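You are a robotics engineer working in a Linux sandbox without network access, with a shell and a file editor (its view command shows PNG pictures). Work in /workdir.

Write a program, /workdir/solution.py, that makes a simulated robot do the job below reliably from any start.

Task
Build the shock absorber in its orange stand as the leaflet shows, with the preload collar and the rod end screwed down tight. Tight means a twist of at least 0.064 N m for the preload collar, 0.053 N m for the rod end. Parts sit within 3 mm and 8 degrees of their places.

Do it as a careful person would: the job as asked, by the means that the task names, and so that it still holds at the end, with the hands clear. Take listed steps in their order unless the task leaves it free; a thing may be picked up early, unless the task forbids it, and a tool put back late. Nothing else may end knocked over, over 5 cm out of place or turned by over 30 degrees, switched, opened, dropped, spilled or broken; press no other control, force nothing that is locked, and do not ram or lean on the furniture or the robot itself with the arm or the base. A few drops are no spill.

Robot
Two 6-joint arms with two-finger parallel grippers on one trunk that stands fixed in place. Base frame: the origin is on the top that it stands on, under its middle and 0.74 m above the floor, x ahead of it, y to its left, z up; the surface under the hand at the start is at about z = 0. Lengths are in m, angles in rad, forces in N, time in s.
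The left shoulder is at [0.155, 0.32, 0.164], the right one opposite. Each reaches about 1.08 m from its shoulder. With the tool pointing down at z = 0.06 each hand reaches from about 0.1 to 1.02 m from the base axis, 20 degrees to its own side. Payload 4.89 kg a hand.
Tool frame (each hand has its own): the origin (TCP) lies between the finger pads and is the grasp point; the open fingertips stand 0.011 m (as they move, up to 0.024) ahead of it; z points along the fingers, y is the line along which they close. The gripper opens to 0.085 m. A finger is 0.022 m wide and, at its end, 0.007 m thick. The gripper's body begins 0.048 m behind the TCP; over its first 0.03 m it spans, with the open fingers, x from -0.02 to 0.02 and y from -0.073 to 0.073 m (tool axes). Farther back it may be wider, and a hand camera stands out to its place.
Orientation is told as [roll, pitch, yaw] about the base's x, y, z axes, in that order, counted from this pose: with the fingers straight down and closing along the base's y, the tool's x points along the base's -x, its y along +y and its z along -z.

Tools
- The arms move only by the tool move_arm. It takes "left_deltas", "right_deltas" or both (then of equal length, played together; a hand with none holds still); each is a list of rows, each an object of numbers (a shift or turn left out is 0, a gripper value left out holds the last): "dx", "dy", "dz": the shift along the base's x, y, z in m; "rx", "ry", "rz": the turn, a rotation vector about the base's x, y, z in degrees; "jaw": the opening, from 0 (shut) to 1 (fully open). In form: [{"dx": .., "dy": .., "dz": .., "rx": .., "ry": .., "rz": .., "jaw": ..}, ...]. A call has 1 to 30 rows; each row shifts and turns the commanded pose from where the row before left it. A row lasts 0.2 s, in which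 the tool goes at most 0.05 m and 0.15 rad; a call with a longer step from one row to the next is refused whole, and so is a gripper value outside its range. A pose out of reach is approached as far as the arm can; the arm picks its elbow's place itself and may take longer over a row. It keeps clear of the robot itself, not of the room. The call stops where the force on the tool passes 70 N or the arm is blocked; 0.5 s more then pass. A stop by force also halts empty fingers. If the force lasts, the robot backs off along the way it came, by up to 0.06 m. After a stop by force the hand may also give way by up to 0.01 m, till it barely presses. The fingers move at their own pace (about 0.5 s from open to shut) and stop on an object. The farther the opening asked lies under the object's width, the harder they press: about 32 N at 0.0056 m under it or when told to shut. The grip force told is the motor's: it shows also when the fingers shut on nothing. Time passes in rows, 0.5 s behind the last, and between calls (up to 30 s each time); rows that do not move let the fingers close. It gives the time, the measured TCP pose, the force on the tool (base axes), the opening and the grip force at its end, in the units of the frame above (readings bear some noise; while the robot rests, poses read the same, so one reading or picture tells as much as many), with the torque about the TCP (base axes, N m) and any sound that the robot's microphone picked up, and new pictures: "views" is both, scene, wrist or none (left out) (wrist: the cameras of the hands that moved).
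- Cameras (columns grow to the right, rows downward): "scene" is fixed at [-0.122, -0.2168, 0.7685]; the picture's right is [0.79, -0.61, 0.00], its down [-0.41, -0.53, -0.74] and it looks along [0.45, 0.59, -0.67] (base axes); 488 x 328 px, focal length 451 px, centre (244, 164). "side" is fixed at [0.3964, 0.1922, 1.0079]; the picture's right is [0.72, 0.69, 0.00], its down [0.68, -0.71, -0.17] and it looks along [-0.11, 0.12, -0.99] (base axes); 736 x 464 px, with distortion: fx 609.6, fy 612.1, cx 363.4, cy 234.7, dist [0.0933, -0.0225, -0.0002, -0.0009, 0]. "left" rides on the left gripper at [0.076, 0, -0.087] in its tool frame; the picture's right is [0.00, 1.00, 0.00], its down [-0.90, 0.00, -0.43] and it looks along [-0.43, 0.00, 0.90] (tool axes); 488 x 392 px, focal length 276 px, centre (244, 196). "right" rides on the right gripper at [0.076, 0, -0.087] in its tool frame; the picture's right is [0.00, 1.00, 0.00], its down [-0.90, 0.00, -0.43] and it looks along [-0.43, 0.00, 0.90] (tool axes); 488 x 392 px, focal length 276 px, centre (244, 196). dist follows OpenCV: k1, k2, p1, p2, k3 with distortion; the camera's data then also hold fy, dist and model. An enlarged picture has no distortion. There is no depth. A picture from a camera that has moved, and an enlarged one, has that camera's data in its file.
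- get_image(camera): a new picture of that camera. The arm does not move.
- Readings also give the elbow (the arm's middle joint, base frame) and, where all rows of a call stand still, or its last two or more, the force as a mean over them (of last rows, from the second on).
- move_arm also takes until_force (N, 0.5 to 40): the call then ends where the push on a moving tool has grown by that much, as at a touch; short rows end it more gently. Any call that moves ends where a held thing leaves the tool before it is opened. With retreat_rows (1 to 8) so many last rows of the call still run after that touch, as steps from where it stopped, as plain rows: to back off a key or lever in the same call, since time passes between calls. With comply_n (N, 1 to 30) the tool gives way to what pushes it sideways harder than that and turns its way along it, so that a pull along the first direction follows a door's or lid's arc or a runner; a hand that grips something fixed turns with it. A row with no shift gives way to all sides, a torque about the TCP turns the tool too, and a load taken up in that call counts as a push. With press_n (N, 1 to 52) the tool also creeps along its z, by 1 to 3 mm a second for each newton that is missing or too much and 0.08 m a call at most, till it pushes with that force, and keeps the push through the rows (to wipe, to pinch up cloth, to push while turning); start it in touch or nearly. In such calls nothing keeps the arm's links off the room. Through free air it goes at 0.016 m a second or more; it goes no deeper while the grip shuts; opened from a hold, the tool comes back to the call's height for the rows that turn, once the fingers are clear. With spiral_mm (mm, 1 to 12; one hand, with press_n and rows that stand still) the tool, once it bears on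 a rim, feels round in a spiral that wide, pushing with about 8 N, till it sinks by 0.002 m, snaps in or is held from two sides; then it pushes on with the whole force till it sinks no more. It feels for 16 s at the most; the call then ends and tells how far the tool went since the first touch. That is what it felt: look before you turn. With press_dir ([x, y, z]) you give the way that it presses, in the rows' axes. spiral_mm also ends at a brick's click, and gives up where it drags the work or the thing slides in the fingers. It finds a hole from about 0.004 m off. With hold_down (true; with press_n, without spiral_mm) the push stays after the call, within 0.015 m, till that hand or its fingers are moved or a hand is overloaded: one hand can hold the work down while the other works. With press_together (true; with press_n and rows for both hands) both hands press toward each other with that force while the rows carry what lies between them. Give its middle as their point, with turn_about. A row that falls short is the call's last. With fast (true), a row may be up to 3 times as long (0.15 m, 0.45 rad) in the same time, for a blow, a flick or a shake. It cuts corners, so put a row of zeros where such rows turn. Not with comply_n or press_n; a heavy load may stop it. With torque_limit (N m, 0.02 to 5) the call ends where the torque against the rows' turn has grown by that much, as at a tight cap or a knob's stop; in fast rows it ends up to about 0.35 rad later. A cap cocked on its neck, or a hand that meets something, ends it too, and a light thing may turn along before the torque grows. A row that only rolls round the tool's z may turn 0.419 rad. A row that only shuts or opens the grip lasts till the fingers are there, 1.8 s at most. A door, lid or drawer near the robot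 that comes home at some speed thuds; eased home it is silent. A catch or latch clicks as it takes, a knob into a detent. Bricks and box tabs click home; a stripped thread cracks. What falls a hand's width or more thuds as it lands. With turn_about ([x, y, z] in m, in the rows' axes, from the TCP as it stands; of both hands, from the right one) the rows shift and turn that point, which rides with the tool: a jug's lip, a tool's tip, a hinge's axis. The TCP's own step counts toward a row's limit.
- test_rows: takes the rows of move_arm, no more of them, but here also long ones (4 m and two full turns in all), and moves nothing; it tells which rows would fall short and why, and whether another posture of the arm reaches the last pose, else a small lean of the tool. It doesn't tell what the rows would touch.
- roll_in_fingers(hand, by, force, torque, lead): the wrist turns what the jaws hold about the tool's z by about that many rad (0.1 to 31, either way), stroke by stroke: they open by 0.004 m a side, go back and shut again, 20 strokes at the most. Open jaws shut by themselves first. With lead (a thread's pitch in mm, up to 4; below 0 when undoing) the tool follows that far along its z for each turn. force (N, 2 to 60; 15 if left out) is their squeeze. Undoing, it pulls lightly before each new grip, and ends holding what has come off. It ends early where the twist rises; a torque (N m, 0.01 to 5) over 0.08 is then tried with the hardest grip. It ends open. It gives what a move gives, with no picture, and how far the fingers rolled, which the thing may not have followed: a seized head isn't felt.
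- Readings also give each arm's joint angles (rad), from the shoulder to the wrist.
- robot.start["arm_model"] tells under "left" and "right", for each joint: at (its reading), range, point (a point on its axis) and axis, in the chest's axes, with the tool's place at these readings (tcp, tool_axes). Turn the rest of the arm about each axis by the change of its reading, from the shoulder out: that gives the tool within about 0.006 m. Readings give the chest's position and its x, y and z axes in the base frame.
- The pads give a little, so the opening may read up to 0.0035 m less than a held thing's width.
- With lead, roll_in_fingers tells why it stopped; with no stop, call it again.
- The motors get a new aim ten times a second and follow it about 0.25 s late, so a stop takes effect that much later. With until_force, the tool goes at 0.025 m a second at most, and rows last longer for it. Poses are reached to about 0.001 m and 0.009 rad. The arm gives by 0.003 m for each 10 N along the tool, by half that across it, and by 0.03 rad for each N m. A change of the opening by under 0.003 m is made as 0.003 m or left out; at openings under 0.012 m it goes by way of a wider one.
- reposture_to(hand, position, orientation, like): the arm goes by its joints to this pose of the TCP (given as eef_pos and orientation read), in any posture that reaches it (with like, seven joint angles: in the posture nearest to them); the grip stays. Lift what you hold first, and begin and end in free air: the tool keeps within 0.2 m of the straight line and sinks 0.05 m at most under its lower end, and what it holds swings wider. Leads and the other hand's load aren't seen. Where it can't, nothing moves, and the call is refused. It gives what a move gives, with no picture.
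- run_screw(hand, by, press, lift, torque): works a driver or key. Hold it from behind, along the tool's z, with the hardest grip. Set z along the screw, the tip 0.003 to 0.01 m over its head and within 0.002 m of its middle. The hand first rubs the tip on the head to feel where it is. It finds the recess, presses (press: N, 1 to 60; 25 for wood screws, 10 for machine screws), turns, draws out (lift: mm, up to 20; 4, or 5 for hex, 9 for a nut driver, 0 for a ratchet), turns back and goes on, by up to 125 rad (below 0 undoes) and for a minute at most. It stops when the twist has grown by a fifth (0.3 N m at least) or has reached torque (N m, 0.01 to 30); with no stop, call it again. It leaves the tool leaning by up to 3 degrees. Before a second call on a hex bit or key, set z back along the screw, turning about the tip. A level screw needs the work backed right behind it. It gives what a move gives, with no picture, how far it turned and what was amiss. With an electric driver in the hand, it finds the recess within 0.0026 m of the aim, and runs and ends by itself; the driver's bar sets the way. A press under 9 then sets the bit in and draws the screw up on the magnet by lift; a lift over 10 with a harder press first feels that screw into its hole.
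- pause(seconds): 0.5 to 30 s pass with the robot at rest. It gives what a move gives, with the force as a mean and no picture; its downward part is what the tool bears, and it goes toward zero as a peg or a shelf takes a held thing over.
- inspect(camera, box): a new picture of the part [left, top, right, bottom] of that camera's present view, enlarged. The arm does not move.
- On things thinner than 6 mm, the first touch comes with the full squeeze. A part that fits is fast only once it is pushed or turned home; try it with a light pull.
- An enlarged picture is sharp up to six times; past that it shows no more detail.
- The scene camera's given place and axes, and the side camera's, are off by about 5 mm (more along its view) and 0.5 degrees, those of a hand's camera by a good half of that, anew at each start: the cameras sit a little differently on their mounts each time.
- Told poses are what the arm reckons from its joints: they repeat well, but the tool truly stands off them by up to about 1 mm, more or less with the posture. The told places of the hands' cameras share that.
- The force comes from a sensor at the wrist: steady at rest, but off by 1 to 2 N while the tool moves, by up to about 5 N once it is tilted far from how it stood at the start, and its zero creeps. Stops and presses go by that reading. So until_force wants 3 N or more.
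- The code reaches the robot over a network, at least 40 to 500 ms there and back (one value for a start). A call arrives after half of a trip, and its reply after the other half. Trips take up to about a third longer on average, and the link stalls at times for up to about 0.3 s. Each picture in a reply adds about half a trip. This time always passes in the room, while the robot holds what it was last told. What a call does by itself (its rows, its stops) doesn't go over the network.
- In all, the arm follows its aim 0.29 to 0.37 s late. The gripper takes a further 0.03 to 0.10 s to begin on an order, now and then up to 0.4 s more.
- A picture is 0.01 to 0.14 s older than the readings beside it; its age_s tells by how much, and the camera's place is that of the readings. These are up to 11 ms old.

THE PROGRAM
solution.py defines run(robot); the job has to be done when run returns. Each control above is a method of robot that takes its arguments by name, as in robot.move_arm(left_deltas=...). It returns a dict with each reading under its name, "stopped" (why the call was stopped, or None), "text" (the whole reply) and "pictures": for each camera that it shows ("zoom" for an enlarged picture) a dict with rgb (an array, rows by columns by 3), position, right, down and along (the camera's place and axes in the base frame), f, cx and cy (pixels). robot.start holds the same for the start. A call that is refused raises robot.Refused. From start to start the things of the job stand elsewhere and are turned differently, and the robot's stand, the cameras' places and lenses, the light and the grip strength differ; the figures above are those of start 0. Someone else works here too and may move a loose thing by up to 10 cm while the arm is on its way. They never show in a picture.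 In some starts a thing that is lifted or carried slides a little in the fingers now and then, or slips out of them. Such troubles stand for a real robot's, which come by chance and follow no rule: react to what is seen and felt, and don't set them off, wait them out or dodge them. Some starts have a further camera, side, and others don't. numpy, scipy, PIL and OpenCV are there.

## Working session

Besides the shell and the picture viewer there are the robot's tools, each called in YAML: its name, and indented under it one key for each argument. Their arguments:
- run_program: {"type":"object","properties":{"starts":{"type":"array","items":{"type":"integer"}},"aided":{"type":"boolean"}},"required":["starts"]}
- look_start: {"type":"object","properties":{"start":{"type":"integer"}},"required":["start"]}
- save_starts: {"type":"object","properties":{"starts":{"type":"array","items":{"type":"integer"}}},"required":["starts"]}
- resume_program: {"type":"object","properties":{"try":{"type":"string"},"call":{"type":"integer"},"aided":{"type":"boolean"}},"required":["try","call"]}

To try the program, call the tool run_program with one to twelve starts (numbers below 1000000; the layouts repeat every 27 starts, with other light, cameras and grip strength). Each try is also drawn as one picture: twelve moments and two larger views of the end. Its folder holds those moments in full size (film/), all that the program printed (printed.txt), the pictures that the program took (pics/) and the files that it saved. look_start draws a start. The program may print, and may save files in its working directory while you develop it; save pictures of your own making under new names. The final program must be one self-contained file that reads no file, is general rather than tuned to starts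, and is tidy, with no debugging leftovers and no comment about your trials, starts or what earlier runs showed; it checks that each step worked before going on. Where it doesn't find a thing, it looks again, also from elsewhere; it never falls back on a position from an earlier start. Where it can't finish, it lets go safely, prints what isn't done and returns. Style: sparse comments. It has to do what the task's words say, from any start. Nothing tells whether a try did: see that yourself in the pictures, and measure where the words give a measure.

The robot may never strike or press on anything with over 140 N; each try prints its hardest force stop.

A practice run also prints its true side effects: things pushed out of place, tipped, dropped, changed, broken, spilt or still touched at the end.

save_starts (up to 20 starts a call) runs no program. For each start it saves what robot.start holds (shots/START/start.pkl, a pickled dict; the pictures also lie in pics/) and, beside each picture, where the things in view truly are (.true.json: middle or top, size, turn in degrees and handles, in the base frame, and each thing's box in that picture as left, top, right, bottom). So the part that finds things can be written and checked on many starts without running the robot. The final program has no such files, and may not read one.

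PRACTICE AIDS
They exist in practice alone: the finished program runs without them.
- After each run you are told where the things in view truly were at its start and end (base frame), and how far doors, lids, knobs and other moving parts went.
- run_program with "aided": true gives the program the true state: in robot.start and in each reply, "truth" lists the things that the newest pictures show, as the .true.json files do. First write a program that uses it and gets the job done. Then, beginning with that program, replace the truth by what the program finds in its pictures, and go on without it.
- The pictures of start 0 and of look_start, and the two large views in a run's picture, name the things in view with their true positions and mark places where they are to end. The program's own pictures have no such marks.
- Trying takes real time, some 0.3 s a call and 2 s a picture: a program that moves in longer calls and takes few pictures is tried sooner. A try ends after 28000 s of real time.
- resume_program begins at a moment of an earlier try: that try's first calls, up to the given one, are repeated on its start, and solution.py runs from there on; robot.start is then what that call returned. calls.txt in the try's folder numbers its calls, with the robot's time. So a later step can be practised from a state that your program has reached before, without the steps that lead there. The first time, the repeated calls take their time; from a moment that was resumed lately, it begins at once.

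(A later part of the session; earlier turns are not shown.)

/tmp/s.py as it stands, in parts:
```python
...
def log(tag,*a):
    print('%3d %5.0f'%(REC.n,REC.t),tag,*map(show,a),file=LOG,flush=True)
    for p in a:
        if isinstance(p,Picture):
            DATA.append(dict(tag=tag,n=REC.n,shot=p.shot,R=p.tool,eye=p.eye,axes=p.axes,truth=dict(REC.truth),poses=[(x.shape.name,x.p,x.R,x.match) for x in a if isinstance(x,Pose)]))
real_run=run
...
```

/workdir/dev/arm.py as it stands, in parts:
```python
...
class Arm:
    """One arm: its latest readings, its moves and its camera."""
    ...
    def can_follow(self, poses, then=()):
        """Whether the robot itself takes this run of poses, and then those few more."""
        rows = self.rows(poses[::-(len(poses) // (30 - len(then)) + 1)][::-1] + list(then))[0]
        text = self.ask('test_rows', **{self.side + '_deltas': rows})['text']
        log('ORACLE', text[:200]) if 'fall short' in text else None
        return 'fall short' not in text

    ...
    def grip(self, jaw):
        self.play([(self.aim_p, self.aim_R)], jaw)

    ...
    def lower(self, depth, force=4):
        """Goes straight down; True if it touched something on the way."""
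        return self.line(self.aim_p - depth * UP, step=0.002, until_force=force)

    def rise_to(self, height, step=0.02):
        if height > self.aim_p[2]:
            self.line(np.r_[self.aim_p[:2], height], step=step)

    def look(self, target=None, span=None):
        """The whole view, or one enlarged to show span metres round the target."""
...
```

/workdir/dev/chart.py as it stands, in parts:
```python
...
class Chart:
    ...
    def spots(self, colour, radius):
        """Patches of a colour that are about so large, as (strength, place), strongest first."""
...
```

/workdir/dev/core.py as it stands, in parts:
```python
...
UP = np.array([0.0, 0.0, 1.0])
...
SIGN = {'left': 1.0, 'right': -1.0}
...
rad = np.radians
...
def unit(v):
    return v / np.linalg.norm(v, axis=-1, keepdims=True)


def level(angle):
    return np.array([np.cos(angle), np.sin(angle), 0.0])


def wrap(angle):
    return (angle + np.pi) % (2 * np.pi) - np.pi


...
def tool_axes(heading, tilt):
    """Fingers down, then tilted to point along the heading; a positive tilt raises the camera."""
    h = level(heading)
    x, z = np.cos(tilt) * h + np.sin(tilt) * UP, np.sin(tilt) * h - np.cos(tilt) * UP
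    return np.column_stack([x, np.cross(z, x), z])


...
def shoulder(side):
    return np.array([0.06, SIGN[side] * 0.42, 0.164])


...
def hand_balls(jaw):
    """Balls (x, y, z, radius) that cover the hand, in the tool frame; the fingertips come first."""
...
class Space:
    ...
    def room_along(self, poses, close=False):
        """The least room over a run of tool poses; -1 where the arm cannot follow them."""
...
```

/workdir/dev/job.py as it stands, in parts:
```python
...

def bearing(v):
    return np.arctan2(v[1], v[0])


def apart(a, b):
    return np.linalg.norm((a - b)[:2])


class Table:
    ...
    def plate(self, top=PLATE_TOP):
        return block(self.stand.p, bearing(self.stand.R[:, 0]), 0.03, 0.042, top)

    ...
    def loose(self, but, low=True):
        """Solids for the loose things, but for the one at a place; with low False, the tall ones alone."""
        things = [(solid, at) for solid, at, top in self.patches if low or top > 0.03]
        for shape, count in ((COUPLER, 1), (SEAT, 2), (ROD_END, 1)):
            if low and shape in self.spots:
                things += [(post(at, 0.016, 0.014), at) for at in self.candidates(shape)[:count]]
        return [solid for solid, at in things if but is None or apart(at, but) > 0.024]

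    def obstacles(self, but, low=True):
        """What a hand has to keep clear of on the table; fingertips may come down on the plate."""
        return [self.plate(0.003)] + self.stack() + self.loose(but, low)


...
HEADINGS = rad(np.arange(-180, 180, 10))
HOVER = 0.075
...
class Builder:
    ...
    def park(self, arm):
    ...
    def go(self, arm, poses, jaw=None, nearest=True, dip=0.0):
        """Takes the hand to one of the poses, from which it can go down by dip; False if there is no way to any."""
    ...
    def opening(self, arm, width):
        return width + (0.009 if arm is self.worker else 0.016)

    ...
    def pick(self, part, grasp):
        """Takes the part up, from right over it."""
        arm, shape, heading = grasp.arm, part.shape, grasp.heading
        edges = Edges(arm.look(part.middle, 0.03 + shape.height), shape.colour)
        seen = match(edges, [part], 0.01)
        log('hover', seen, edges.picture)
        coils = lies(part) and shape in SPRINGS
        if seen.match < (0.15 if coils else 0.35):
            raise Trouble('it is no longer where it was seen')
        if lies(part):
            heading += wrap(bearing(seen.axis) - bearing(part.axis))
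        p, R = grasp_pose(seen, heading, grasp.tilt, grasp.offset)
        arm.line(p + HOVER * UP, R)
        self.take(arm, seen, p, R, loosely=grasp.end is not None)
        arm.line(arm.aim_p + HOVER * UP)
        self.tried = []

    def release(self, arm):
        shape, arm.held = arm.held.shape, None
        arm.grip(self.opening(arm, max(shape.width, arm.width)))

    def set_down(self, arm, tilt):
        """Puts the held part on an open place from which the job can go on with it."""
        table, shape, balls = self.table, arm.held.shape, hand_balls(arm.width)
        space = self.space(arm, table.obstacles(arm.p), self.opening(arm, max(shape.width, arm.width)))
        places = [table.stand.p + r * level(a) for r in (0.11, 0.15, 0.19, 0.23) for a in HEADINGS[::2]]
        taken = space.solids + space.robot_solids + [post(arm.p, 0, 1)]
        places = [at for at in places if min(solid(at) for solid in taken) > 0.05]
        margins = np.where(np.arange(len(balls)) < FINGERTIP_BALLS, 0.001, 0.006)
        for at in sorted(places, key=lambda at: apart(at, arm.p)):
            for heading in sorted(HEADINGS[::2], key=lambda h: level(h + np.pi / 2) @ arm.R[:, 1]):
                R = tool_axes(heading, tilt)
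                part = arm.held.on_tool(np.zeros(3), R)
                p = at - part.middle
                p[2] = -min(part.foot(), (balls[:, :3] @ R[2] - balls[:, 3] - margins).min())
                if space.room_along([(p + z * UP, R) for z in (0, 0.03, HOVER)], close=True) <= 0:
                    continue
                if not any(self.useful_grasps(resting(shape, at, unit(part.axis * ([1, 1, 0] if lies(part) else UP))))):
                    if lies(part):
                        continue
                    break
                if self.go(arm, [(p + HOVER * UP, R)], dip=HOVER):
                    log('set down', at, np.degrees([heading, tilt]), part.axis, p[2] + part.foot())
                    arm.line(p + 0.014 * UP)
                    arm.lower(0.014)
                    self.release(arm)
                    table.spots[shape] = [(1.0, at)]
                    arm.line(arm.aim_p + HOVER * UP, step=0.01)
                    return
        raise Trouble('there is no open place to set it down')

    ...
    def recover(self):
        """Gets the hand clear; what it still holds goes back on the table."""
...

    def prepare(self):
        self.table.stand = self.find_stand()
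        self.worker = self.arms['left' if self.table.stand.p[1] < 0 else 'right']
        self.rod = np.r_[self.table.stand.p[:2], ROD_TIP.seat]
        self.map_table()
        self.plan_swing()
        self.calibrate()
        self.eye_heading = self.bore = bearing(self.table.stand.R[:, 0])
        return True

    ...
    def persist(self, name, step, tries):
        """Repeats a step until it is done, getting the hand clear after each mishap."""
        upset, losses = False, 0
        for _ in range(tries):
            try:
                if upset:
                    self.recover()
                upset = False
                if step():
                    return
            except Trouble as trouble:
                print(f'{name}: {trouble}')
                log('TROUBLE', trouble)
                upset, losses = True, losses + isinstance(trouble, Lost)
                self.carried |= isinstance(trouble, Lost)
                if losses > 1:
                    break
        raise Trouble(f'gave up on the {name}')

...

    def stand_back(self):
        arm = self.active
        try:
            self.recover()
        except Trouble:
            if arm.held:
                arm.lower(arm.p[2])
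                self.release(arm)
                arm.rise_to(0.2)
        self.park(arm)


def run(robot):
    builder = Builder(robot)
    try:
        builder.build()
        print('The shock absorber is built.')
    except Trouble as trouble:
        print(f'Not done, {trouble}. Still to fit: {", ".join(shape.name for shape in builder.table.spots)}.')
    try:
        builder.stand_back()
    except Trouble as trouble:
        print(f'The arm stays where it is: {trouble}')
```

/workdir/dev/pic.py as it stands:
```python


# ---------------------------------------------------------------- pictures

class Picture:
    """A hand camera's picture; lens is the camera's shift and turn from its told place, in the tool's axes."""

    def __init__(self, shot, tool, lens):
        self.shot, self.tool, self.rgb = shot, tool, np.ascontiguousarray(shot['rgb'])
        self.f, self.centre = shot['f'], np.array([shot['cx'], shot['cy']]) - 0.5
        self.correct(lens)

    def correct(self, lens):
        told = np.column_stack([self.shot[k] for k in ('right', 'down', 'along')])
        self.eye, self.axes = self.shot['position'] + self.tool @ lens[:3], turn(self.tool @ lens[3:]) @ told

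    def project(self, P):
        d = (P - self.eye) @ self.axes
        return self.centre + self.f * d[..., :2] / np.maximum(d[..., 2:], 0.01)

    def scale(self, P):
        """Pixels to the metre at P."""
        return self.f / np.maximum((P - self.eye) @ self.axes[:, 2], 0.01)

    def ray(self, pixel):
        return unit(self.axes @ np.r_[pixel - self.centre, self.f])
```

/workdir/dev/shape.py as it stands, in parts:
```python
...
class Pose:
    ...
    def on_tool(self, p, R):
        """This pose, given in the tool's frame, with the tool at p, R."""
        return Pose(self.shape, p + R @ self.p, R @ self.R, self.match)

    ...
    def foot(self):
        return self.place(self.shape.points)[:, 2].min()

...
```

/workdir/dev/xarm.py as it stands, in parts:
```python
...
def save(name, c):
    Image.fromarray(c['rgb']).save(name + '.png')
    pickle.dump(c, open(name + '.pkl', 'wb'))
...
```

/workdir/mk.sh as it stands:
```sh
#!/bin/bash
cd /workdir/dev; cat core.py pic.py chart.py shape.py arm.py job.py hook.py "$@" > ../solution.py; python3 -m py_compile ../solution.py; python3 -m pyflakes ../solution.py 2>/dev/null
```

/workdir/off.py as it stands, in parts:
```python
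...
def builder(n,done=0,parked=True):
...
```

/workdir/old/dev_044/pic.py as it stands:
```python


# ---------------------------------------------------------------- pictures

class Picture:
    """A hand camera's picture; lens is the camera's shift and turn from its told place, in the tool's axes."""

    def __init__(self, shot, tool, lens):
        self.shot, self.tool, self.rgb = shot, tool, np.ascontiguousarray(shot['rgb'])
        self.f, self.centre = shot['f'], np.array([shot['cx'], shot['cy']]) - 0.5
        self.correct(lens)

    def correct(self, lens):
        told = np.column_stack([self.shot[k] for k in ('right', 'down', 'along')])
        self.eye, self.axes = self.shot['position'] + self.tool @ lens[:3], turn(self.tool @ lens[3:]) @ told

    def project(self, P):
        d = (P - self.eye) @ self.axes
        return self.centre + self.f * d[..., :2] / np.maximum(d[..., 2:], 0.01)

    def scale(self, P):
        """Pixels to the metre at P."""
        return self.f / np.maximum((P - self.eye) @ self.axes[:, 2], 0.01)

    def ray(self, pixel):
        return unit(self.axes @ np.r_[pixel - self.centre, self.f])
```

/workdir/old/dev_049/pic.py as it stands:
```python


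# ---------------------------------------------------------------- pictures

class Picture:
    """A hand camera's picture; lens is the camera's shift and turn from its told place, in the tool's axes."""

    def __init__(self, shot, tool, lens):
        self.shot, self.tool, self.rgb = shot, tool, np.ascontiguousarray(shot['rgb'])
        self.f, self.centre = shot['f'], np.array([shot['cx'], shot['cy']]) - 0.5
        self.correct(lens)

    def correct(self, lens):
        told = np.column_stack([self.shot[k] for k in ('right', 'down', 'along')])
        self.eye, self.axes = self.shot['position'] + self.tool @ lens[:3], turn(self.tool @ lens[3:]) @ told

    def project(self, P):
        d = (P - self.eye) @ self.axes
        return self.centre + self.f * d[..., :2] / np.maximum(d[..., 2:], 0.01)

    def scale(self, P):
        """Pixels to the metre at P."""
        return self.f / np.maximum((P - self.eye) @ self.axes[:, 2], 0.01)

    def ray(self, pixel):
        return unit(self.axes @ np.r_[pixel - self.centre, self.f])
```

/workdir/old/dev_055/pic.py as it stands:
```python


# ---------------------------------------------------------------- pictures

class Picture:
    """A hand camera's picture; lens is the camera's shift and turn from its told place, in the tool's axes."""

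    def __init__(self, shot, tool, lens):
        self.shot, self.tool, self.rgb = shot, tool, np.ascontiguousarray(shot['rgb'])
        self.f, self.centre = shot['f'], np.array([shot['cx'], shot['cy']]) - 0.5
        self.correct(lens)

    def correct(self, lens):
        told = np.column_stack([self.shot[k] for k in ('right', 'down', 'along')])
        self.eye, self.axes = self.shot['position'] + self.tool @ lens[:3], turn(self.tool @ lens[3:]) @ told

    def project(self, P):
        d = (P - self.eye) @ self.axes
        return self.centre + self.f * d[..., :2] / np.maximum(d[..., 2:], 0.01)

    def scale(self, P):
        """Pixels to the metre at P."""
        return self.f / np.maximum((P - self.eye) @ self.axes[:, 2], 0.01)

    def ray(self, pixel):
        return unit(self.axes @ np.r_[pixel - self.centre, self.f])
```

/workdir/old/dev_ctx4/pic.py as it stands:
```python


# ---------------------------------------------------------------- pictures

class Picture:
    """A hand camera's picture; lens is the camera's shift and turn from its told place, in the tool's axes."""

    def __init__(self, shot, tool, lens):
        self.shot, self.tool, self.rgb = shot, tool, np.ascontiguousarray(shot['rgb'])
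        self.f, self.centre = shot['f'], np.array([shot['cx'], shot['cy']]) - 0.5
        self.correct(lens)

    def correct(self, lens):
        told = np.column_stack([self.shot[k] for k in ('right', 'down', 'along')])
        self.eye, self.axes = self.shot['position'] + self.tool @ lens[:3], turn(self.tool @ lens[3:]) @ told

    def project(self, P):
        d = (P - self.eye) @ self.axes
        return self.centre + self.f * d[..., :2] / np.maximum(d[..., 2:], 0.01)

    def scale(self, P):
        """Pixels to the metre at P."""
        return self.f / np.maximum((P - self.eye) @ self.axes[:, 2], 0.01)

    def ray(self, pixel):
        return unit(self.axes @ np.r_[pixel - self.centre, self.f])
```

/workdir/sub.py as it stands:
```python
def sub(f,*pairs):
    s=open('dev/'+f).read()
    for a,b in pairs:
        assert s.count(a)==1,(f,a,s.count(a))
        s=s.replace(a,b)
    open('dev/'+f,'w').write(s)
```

```bash
cd /workdir && sed -n 122,165p runs/056_start135/calls.txt | tr '\n' ';'; cat > dev/e28.py <<'E'
def experiment(robot):
    print(robot.start['text'])
    arm=Arm(robot,'right')
    arm.look()
    for name,f in (('still',lambda: arm.grip(arm.width)),('up',lambda: arm.rise_to(arm.p[2]+0.01,0.01))):
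        try: f()
        except Trouble as t: print(name,t)
        print(name, robot.last['text'][:700])
E
./mk.sh e28.py; python3 - <<'E'
from PIL import Image
M=Image.new('RGB',(1464,392))
for i,f in enumerate(['071_zoom','076_zoom','144_zoom']):
    M.paste(Image.open(f'/workdir/runs/056_start135/pics/{f}.png').convert('RGB').resize((488,392)),(i*488,0))
M.save('/workdir/m.png')
E
```

```text
122 117.8 s test_rows;123 124.6 s move_arm;124 125.9 s move_arm;125 126.0 s inspect;126 127.3 s move_arm;127 129.2 s move_arm;128 130.5 s move_arm;129 133.5 s move_arm;130 134.8 s move_arm;131 136.0 s move_arm;132 137.0 s move_arm;133 138.1 s move_arm;134 139.1 s move_arm;135 140.2 s move_arm;136 141.3 s move_arm;137 142.3 s move_arm;138 143.4 s move_arm;139 144.5 s move_arm;140 145.5 s move_arm;141 146.6 s move_arm;142 147.7 s move_arm;143 148.7 s move_arm;144 149.8 s move_arm;145 150.9 s move_arm;146 151.9 s move_arm;147 153.0 s move_arm;148 154.1 s move_arm;149 155.1 s move_arm;150 156.2 s move_arm;151 157.2 s move_arm;152 158.3 s move_arm;153 159.4 s move_arm;154 160.5 s move_arm;155 163.3 s move_arm;156 164.6 s move_arm;157 167.2 s move_arm;158 167.8 s test_rows;159 174.7 s move_arm;160 176.2 s move_arm;
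```

View /workdir/m.png

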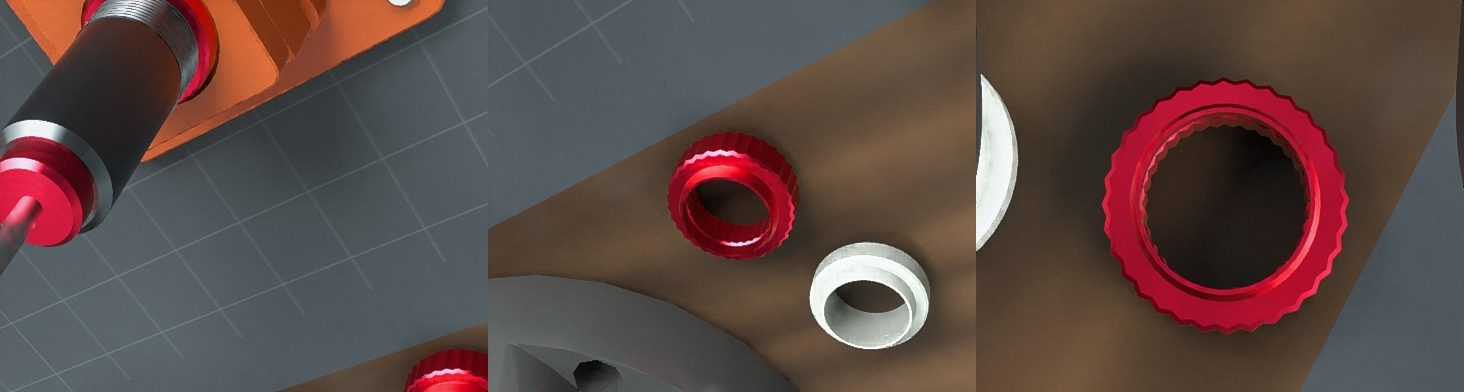

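resume_program:
  try: "056_start135"
  call: 131
  aided: true

```text
start 135: the program ran to its end; ended at 136 s after 0 calls; force stops 0; side effects: shock collar is still touched; picture: runs/057_start135/film.png
truly, at the start (base frame, m): short spring middle [0.317, 0.192, 0.009], turned -175.0 degrees; spring coupler middle [0.089, 0.308, 0.007], turned 67.0 degrees; bump stop middle [0.159, 0.261, 0.007], turned -45.0 degrees; long spring middle [0.368, 0.243, 0.023], turned 59.0 degrees; spring seat middle [0.329, 0.316, 0.006], turned -58.0 degrees; preload collar middle [0.2, 0.343, 0.006], turned -35.0 degrees; rod end middle [0.389, 0.289, 0.005], turned 120.0 degrees; leaflet middle [0.545, 0.451, 0.133], turned -84.0 degrees; gearbox cover middle [0.325, -0.128, 0.016], turned -87.0 degrees; peg stand middle [0.31, 0.13, 0.009], turned -90.0 degrees; skate bearing middle [0.184, -0.088, 0.017], turned -90.0 degrees; bearing rack middle [0.205, -0.13, 0.009], turned -90.0 degrees; shock body middle [0.25, 0.32, 0.075], turned -90.0 degrees
truly, at the end (base frame, m): short spring middle [0.317, 0.192, 0.009], turned -175.0 degrees; spring coupler middle [0.09, 0.309, 0.007], turned 66.0 degrees; bump stop middle [0.159, 0.261, 0.007], turned -45.0 degrees; long spring middle [0.368, 0.243, 0.023], turned 59.0 degrees; spring seat middle [0.329, 0.316, 0.006], turned -58.0 degrees; preload collar middle [0.127, 0.324, 0.021], turned -37.0 degrees; rod end middle [0.389, 0.289, 0.005], turned 120.0 degrees; shock body middle [0.25, 0.32, 0.075], turned -90.0 degrees; peg stand middle [0.31, 0.13, 0.009], turned -90.0 degrees; skate bearing middle [0.184, -0.088, 0.017], turned -90.0 degrees; leaflet middle [0.545, 0.451, 0.133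], turned -84.0 degrees
t: 136.0
left_eef_pos: [-0.0744, 0.2585, 0.488]
left_orientation: [0.002, 0.003, -1.567]
left_contact_force: [0.2, 0.4, 0.2]
left_moment: [-0.02, 0.02, -0.02]
left_grip_width: 0.0853
left_grasp_force: 0.1
left_joint angles: [1.574, -0.648, 0.0, 1.599, 0.948, 1.573, 0.007]
left_elbow: [0.054, 0.6762, 0.503]
right_eef_pos: [0.1314, 0.3154, 0.0397]
right_orientation: [-0.002, 0.819, -1.049]
right_contact_force: [2.7, 2.7, 0.5]
right_moment: [-0.48, 0.27, 0.35]
right_grip_width: 0.0299
right_grasp_force: 23.9
right_joint angles: [1.079, 0.728, 0.0, 1.822, 3.063, 0.901, 2.309]
right_elbow: [0.1871, -0.1668, 0.4808]
right hand out of reach, approached as far as the arm can: row 1 (row 1: the arm would meet the robot's body; short by 0.004 m and 0.0 rad)
right joints allow a turn about the tool's z of: [0.0, 0.0]
chest position: [-0.0001, 0.0001, 0.164]
chest axes: [[1.0, 0.0, 0.0], [0.0, 1.0, 0.0], [0.0, 0.0, 1.0]]
Traceback (most recent call last):
  File "solution.py", line 1644, in run
    try: (globals().get('experiment') or real_run)(REC)
         ~~~~~~~~~~~~~~~~~~~~~~~~~~~~~~~~~~~~~~~~~^^^^^
  File "solution.py", line 1650, in experiment
    arm=Arm(robot,'right')
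  File "solution.py", line 732, in __init__
    self.view, self.lens = robot.start['pictures'][side], np.zeros(6)
                           ~~~~~~~~~~~~~~~~~~~~~~~^^^^^^
KeyError: 'right'
Traceback (most recent call last):
  File "solution.py", line 1644, in run
    try: (globals().get('experiment') or real_run)(REC)
         ~~~~~~~~~~~~~~~~~~~~~~~~~~~~~~~~~~~~~~~~~^^^^^
  File "solution.py", line 1650, in experiment
    arm=Arm(robot,'right')
  File "solution.py", line 732, in __init__
    self.view, self.lens = robot.start['pictures'][side], np.zeros(6)
                           ~~~~~~~~~~~~~~~~~~~~~~~^^^^^^
KeyError: 'right'

calls 0 t 136.0 cpu 1
```

```bash
cd /workdir && cat > dev/e28.py <<'E'
def experiment(robot):
    def say(r): print('\n'.join(l for l in r['text'].splitlines() if l.startswith(('right','t:','The','the','stop'))))
    say(robot.start)
    for rows in ([{'dz':0.0}],[{'dz':-0.002}],[{'dz':0.004}],[{'dz':0.01},{'dz':0.01},{'dz':0.02},{'dz':0.02}],[{'dx':-0.002,'dy':0.003}],[{'dx':-0.004,'dy':0.007}],[{'dx':-0.007,'dy':0.012}],[{'jaw':0.0}],[{'jaw':0.0},{'dz':0.001}]):
        print(rows, robot.test_rows(right_deltas=rows)['text'][:260])
    say(robot.move_arm(right_deltas=[{'jaw':0.0}]))
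    say(robot.move_arm(right_deltas=[{'dz':0.0}]))
    say(robot.move_arm(right_deltas=[{'dz':0.02}]*4))
E
./mk.sh e28.py
```

```text
(no output)
```

resume_program:
  try: "056_start135"
  call: 129
  aided: true

```text
start 135: the program ran to its end; ended at 138 s after 12 calls; force stops 0; side effects: shock collar is still touched; picture: runs/058_start135/film.png
truly, at the start (base frame, m): short spring middle [0.317, 0.192, 0.009], turned -175.0 degrees; spring coupler middle [0.089, 0.308, 0.007], turned 67.0 degrees; bump stop middle [0.159, 0.261, 0.007], turned -45.0 degrees; long spring middle [0.368, 0.243, 0.023], turned 59.0 degrees; spring seat middle [0.329, 0.316, 0.006], turned -58.0 degrees; preload collar middle [0.2, 0.343, 0.006], turned -35.0 degrees; rod end middle [0.389, 0.289, 0.005], turned 120.0 degrees; leaflet middle [0.545, 0.451, 0.133], turned -84.0 degrees; gearbox cover middle [0.325, -0.128, 0.016], turned -87.0 degrees; peg stand middle [0.31, 0.13, 0.009], turned -90.0 degrees; skate bearing middle [0.184, -0.088, 0.017], turned -90.0 degrees; bearing rack middle [0.205, -0.13, 0.009], turned -90.0 degrees; shock body middle [0.25, 0.32, 0.075], turned -90.0 degrees
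truly, at the end (base frame, m): short spring middle [0.317, 0.192, 0.009], turned -175.0 degrees; spring coupler middle [0.09, 0.31, 0.007], turned 65.0 degrees; bump stop middle [0.159, 0.261, 0.007], turned -45.0 degrees; long spring middle [0.368, 0.243, 0.023], turned 59.0 degrees; spring seat middle [0.329, 0.316, 0.006], turned -58.0 degrees; preload collar middle [0.126, 0.324, 0.021], turned -37.0 degrees; rod end middle [0.389, 0.289, 0.005], turned 120.0 degrees; shock body middle [0.25, 0.32, 0.075], turned -90.0 degrees; peg stand middle [0.31, 0.13, 0.009], turned -90.0 degrees; skate bearing middle [0.184, -0.088, 0.017], turned -90.0 degrees; leaflet middle [0.545, 0.451, 0.133], turned -84.0 degrees
t: 133.5
right_eef_pos: [0.1313, 0.3158, 0.0254]
right_orientation: [0.0, 0.819, -1.047]
right_contact_force: [3.6, 3.0, 3.5]
right_moment: [-0.52, 0.36, 0.41]
right_grip_width: 0.0387
right_grasp_force: 0.0
right_joint angles: [1.08, 0.757, 0.0, 1.819, 3.091, 0.901, 2.309]
right_elbow: [0.1921, -0.1588, 0.4728]
right joints allow a turn about the tool's z of: [0.524, -0.524]
[{'dz': 0.0}] every row is in reach
[{'dz': -0.002}] every row is in reach
[{'dz': 0.004}] every row is in reach
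[{'dz': 0.01}, {'dz': 0.01}, {'dz': 0.02}, {'dz': 0.02}] every row is in reach
[{'dx': -0.002, 'dy': 0.003}] every row is in reach
[{'dx': -0.004, 'dy': 0.007}] every row is in reach
[{'dx': -0.007, 'dy': 0.012}] every row is in reach
[{'jaw': 0.0}] every row is in reach
[{'jaw': 0.0}, {'dz': 0.001}] every row is in reach
t: 136.2
right_eef_pos: [0.1315, 0.3154, 0.025]
right_orientation: [-0.003, 0.821, -1.049]
right_contact_force: [2.7, 1.7, 3.2]
right_mean force: [2.93, 1.96, 3.52]
right_moment: [-0.46, 0.29, 0.35]
right_grip_width: 0.0299
right_grasp_force: 23.9
right_joint angles: [1.079, 0.759, 0.0, 1.82, 3.091, 0.899, 2.309]
right_elbow: [0.1921, -0.1588, 0.4728]
right joints allow a turn about the tool's z of: [0.524, -0.698]
t: 137.3
right_eef_pos: [0.1315, 0.3154, 0.025]
right_orientation: [-0.003, 0.821, -1.049]
right_contact_force: [2.6, 1.5, 3.5]
right_mean force: [2.64, 1.73, 3.47]
right_moment: [-0.46, 0.27, 0.34]
right_grip_width: 0.0299
right_grasp_force: 23.9
right_joint angles: [1.079, 0.759, 0.0, 1.82, 3.091, 0.899, 2.309]
right_elbow: [0.1921, -0.1588, 0.4728]
right joints allow a turn about the tool's z of: [0.524, -0.698]
t: 138.4
right_eef_pos: [0.1307, 0.3156, 0.0392]
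right_orientation: [-0.002, 0.819, -1.049]
right_contact_force: [3.5, 3.1, 0.6]
right_moment: [-0.52, 0.32, 0.45]
right_grip_width: 0.0299
right_grasp_force: 24.1
right_joint angles: [1.08, 0.73, 0.0, 1.82, 3.063, 0.901, 2.311]
right_elbow: [0.1871, -0.1669, 0.481]
right hand out of reach, approached as far as the arm can: row 1 (row 1: the arm would meet the robot's body; short by 0.005 m and 0.0 rad)
right joints allow a turn about the tool's z of: [0.0, 0.0]
calls 12 t 138.4 cpu 0
```

```bash
cd /workdir && cat > dev/e28.py <<'E'
def experiment(robot):
    p=np.array(robot.start['right_eef_pos']); away=unit((p-shoulder('left'))*[1,1,0]); side=np.cross(UP,away)
    import re
    def ok(pts):
        rows=[dict(zip(('dx','dy','dz'),map(float,d))) for d in np.diff(np.vstack([0*UP]+pts),axis=0)]
        t=robot.test_rows(right_deltas=rows)['text']
        return 'fall short' not in t,t
    def scan(name):
        print(name)
        for z in (0,0.005,0.01,0.015,0.02,0.03,0.05,0.075,0.1,0.14,0.2):
            line=''
            for r in (-0.03,-0.02,-0.015,-0.01,-0.005,0,0.005,0.01,0.015,0.02,0.03):
                line+='.' if ok([0.04*away,0.04*away+z*UP,r*away+z*UP])[0] else '#'
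            print('%.3f'%z,line)
    print(ok([0.075*UP])[1])
    scan('held')
    robot.move_arm(right_deltas=[{'jaw':0.0387/0.085}])
    scan('open')
    robot.move_arm(right_deltas=[{'dz':0.025}])
    robot.move_arm(right_deltas=[{'jaw':0.0299/0.085}])
    print(robot.move_arm(right_deltas=[{'dz':0.0}])['text'][:0])
    scan('empty, narrow, 25 mm up')
E
./mk.sh e28.py
```

```text
(no output)
```

resume_program:
  try: "056_start135"
  call: 130
  aided: true

```text
start 135: the program ran to its end; ended at 199 s after 368 calls; force stops 0; side effects: none; picture: runs/059_start135/film.png
truly, at the start (base frame, m): short spring middle [0.317, 0.192, 0.009], turned -175.0 degrees; spring coupler middle [0.089, 0.308, 0.007], turned 67.0 degrees; bump stop middle [0.159, 0.261, 0.007], turned -45.0 degrees; long spring middle [0.368, 0.243, 0.023], turned 59.0 degrees; spring seat middle [0.329, 0.316, 0.006], turned -58.0 degrees; preload collar middle [0.2, 0.343, 0.006], turned -35.0 degrees; rod end middle [0.389, 0.289, 0.005], turned 120.0 degrees; leaflet middle [0.545, 0.451, 0.133], turned -84.0 degrees; gearbox cover middle [0.325, -0.128, 0.016], turned -87.0 degrees; peg stand middle [0.31, 0.13, 0.009], turned -90.0 degrees; skate bearing middle [0.184, -0.088, 0.017], turned -90.0 degrees; bearing rack middle [0.205, -0.13, 0.009], turned -90.0 degrees; shock body middle [0.25, 0.32, 0.075], turned -90.0 degrees
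truly, at the end (base frame, m): spring coupler middle [0.087, 0.308, 0.007], turned 64.0 degrees; bump stop middle [0.159, 0.261, 0.007], turned -45.0 degrees; long spring middle [0.368, 0.243, 0.023], turned 59.0 degrees; spring seat middle [0.329, 0.316, 0.006], turned -58.0 degrees; preload collar middle [0.127, 0.324, 0.006], turned -37.0 degrees; rod end middle [0.389, 0.289, 0.005], turned 120.0 degrees; shock body middle [0.25, 0.32, 0.075], turned -90.0 degrees; peg stand middle [0.31, 0.13, 0.009], turned -90.0 degrees; leaflet middle [0.545, 0.451, 0.133], turned -84.0 degrees
right hand would fall short: row 1 (row 1: the arm would meet the robot's body; short by 0.059 m and 0.0 rad; another posture of the arm reaches the last pose)
held
0.000 ##.........
0.005 ###........
0.010 ####.......
0.015 #####......
0.020 #####......
0.030 #####......
0.050 #####......
0.075 ##.........
0.100 #..........
0.140 #..........
0.200 ...........
open
0.000 #..........
0.005 ##.........
0.010 ####.......
0.015 ####.......
0.020 #####......
0.030 #####......
0.050 #####......
0.075 #..........
0.100 ...........
0.140 #..........
0.200 ...........

empty, narrow, 25 mm up
0.000 #####......
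0.005 #####......
0.010 #####......
0.015 #####......
0.020 #####......
0.030 #####......
0.050 ...........
0.075 #..........
0.100 #..........
0.140 #..........
0.200 ...........
calls 368 t 179.2 cpu 1
```

```bash
cd /workdir && python3 - <<'E'
from sub import sub
sub('arm.py',("""        if height > self.aim_p[2]:
            self.line(np.r_[self.aim_p[:2], height], step=step)
""","""        \"\"\"Goes straight up, after a small step aside if the robot's own body is in the way.\"\"\"
        rise, back = (height - self.aim_p[2]) * UP, bearing(-self.aim_R[:, 2])
        if rise[2] <= 0:
            return
        steps = [r * level(back + a) for r in (0.004, 0.01) for a in rad([0, 60, -60, 120, -120, 180])]
        for aside in [0 * UP] + steps:
            if self.can_follow([(self.aim_p + aside + share * rise, self.aim_R) for share in np.linspace(0, 1, 9)]):
                if aside.any():
                    log('ASIDE', aside)
                    self.line(self.aim_p + aside)
                break
        self.line(self.aim_p + rise, step=step)
"""))
sub('job.py',("""def bearing(v):
    return np.arctan2(v[1], v[0])


""",""),
("""        arm.line(arm.aim_p + HOVER * UP)
        self.tried = []""","""        arm.rise_to(arm.aim_p[2] + HOVER)
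        self.tried = []"""),
("""arm.line(arm.aim_p + HOVER * UP, step=0.01)""","""arm.rise_to(arm.aim_p[2] + HOVER, 0.01)"""),
("""    def prepare(self):
""","""    def get_clear(self):
        \"\"\"Recovers; failing that, puts down what the hand holds right where it is.\"\"\"
        for _ in range(2):
            try:
                return self.recover()
            except Trouble as trouble:
                print(f'getting clear: {trouble}')
        arm = self.active
        if arm.held:
            arm.lower(arm.p[2])
            self.release(arm)
        arm.rise_to(0.2)

    def prepare(self):
"""),
("""                if upset:
                    self.recover()
""","""                if upset:
                    self.get_clear()
"""),
("""
    def stand_back(self):
        arm = self.active
        try:
            self.recover()
        except Trouble:
            if arm.held:
                arm.lower(arm.p[2])
                self.release(arm)
                arm.rise_to(0.2)
        self.park(arm)
""",""),
("""        builder.stand_back()
""","""        builder.get_clear()
        builder.park(builder.active)
"""))
sub('core.py',("""def wrap(angle):""","""def bearing(v):
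    return np.arctan2(v[1], v[0])


def wrap(angle):"""))
E
cat > dev/e28.py <<'E'
def experiment(robot):
    robot.start['pictures']={s:robot.get_image(camera=s)['pictures'][s] for s in SIGN}
    arm=Arm(robot,'right'); arm.jaw=0
    p=arm.p
    arm.rise_to(0.1)
    print(p,arm.p,arm.width,arm.squeeze)
E
./mk.sh e28.py
```

```text
(no output)
```

resume_program:
  try: "056_start135"
  call: 130

```text
start 135: the program ran to its end; ended at 138 s after 6 calls; force stops 0; side effects: shock collar is still touched; picture: runs/060_start135/film.png
truly, at the start (base frame, m): short spring middle [0.317, 0.192, 0.009], turned -175.0 degrees; spring coupler middle [0.089, 0.308, 0.007], turned 67.0 degrees; bump stop middle [0.159, 0.261, 0.007], turned -45.0 degrees; long spring middle [0.368, 0.243, 0.023], turned 59.0 degrees; spring seat middle [0.329, 0.316, 0.006], turned -58.0 degrees; preload collar middle [0.2, 0.343, 0.006], turned -35.0 degrees; rod end middle [0.389, 0.289, 0.005], turned 120.0 degrees; leaflet middle [0.545, 0.451, 0.133], turned -84.0 degrees; gearbox cover middle [0.325, -0.128, 0.016], turned -87.0 degrees; peg stand middle [0.31, 0.13, 0.009], turned -90.0 degrees; skate bearing middle [0.184, -0.088, 0.017], turned -90.0 degrees; bearing rack middle [0.205, -0.13, 0.009], turned -90.0 degrees; shock body middle [0.25, 0.32, 0.075], turned -90.0 degrees
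truly, at the end (base frame, m): short spring middle [0.317, 0.192, 0.009], turned -175.0 degrees; spring coupler middle [0.09, 0.309, 0.007], turned 66.0 degrees; bump stop middle [0.159, 0.261, 0.007], turned -45.0 degrees; long spring middle [0.368, 0.243, 0.023], turned 59.0 degrees; spring seat middle [0.329, 0.316, 0.006], turned -58.0 degrees; preload collar middle [0.128, 0.321, 0.081], turned -37.0 degrees; rod end middle [0.389, 0.289, 0.005], turned 120.0 degrees; shock body middle [0.25, 0.32, 0.075], turned -90.0 degrees; peg stand middle [0.31, 0.13, 0.009], turned -90.0 degrees; leaflet middle [0.545, 0.451, 0.133], turned -84.0 degrees
[0.1313 0.3153 0.0249] [0.1324 0.3118 0.0994] 0.0299 23.8
calls 6 t 138.3 cpu 1
```

resume_program:
  try: "056_start135"
  call: 134

```text
start 135: the program ran to its end; ended at 143 s after 6 calls; force stops 0; side effects: shock collar is still touched; picture: runs/061_start135/film.png
truly, at the start (base frame, m): short spring middle [0.317, 0.192, 0.009], turned -175.0 degrees; spring coupler middle [0.089, 0.308, 0.007], turned 67.0 degrees; bump stop middle [0.159, 0.261, 0.007], turned -45.0 degrees; long spring middle [0.368, 0.243, 0.023], turned 59.0 degrees; spring seat middle [0.329, 0.316, 0.006], turned -58.0 degrees; preload collar middle [0.2, 0.343, 0.006], turned -35.0 degrees; rod end middle [0.389, 0.289, 0.005], turned 120.0 degrees; leaflet middle [0.545, 0.451, 0.133], turned -84.0 degrees; gearbox cover middle [0.325, -0.128, 0.016], turned -87.0 degrees; peg stand middle [0.31, 0.13, 0.009], turned -90.0 degrees; skate bearing middle [0.184, -0.088, 0.017], turned -90.0 degrees; bearing rack middle [0.205, -0.13, 0.009], turned -90.0 degrees; shock body middle [0.25, 0.32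, 0.075], turned -90.0 degrees
truly, at the end (base frame, m): spring coupler middle [0.09, 0.309, 0.007], turned 66.0 degrees; bump stop middle [0.159, 0.261, 0.007], turned -45.0 degrees; long spring middle [0.368, 0.243, 0.023], turned 59.0 degrees; spring seat middle [0.329, 0.316, 0.006], turned -58.0 degrees; preload collar middle [0.128, 0.321, 0.081], turned -37.0 degrees; rod end middle [0.389, 0.289, 0.005], turned 120.0 degrees; shock body middle [0.25, 0.32, 0.075], turned -90.0 degrees; peg stand middle [0.31, 0.13, 0.009], turned -90.0 degrees; leaflet middle [0.545, 0.451, 0.133], turned -84.0 degrees
[0.1314 0.3154 0.0401] [0.1325 0.3119 0.0996] 0.0299 23.9
calls 6 t 142.5 cpu 0
```

```bash
cd /workdir && cat dev/e24.py dev/e25.py rs.py; cat > dev/e29.py <<'E'
def experiment(robot):
    rng=np.random.default_rng(int(abs(robot.start['right_eef_pos'][0])*1e4)+int(time.time())%1000)
    real_fetch, done = Builder.fetch, set()
    def awkward(self, arm):
        table, shape = self.table, arm.held.shape
        space = self.space(arm, table.obstacles(arm.p), self.opening(arm, max(shape.width, arm.width)))
        tilt = np.arctan2(arm.R[2, 0], -arm.R[2, 2])
        others = table.loose(arm.p) + [table.plate()]
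        for n in range(40):
            kind = rng.choice(['shoulder']*3+['mast','leaflet'])
            a = rng.uniform(-np.pi, np.pi)
            if kind == 'shoulder':
                c = min((shoulder(s)*[1,1,0] for s in SIGN), key=lambda c: apart(c, table.stand.p))
                line = [c + r*level(a) for r in np.arange(0.095, 0.135, 0.002)]
            elif kind == 'mast':
                line = [np.array([-0.008,0,0]) + r*level(a/2.2) for r in np.arange(0.08, 0.14, 0.002)]
            else:
                y = rng.uniform(-0.15, 0.2)
                line = [table.stand.p*[1,1,0] + [x, y, 0] for x in np.arange(0.3, 0.1, -0.002)]
                line = [at for at in line if 0.02 < table.fixed[0](at) < 0.045]
            line = [at for at in line if apart(at, table.stand.p) < 0.3 and at[0] > 0.04 and min(s(at) for s in others) > shape.width/2+0.006]
            for at in line:
                for heading in rng.permutation(HEADINGS):
                    R = tool_axes(heading, tilt); part = arm.held.on_tool(np.zeros(3), R)
                    p = at - part.middle; p[2] = max(-part.foot(), 0.0015-(hand_balls(arm.width)[:, :3] @ R[2] - hand_balls(arm.width)[:, 3]).min())
                    if space.room_along([(p + z * UP, R) for z in (0, 0.03, HOVER)], close=True) > 0 and self.go(arm, [(p + HOVER * UP, R)], dip=HOVER):
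                        log('AWKWARD', shape.name, kind, at, apart(at, c) if kind=='shoulder' else '')
                        arm.line(p + 0.014 * UP); arm.lower(0.014); self.release(arm)
                        table.spots[shape] = [(1.0, at)]
                        arm.rise_to(arm.aim_p[2] + HOVER, 0.01)
                        return True
        return False
    def fetch(self, shape):
        got = real_fetch(self, shape)
        if got and shape not in done:
            done.add(shape)
            if awkward(self, self.worker): return False
        return got
    Builder.fetch = fetch
    real_run(robot)
E
./mk.sh e29.py
```

```text
def experiment(robot):
    rng=np.random.default_rng(int(abs(robot.start['pictures']['scene']['rgb'].astype(int).sum())%100000))
    dropped=set(); play=Arm.play
    def drop_play(self,poses,jaw=None,**o):
        if self.held and jaw is None and not o and len(poses)>7 and self.held.shape.name not in dropped and abs(self.aim_p[2]-poses[-1][0][2])+apart(self.aim_p,poses[-1][0])>.08:
            dropped.add(self.held.shape.name)
            if rng.random()<.8:
                k=rng.integers(1,len(poses)-3); play(self,poses[:k]); n=self.held.shape.name; j=self.jaw; self.held=None
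                play(self,poses[k:k+2],self.width+.012); self.grip(j); robot.pause(seconds=2)
                log('DROPPED',n,self.p)
                raise Trouble('it slipped out of the fingers')
        return play(self,poses,jaw,**o)
    Arm.play=drop_play
    real_run(robot)
def experiment(robot):
    global identify
    real=identify; fool={s.name:True for s in (COLLAR,BUMP_STOP,SEAT)}
    def fooled(edges,shape,at,plate):
        part,flat=real(edges,shape,at,plate)
        if fool.get(shape.name) and part.match>FAIR_MATCH:
            f=resting(shape,part.middle,-part.axis); f.match=part.match
            if f.axis[2]>.9 or shape.name in getattr(REC,'truth') and REC.truth[shape.name]['tilt']>150: fool[shape.name]=False
            else: return f,flat
        return part,flat
    identify=fooled
    real_run(robot)
import sys,glob,re
for r in sorted(glob.glob('/workdir/runs/'+sys.argv[1]+'*/log.txt')):
    L=open(r).read().splitlines(); f=lambda t:[l for l in L if re.match(r'\s*\d+\s+\d+ '+t,l)]
    num=lambda l,i:l.split()[i]
    print(r.split('/')[-2],'oracle',len(f('ORACLE')),'nopath',len(f('NOPATH')),'setdown',len(f('set down')),'thud',len(f('SOUND')),'askew',len(f('askew')),'lowered',len(f('lowered')),
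      'foot',' '.join('%.1f'%(1000*float(num(l,3))) for l in f('foot')),'| stack',' '.join(re.search(r' m (\S+)',l).group(1)[1:]+'/%.1f'%(1000*float(l.split()[-1])) for l in f('stack')),'| collar',' '.join(l.split()[3]+':'+l.split()[-1] for l in f('collar') if float(l.split()[3])>3.8),'sq',f('collar')[-1].split()[6] if f('collar') else None,'free max',max([float(l.split()[-1]) for l in f('collar') if float(l.split()[3])<3.8]+[0]),'twist',f(r'rod end \d')[-1].split()[4:] if f(r'rod end \d') else None)
```

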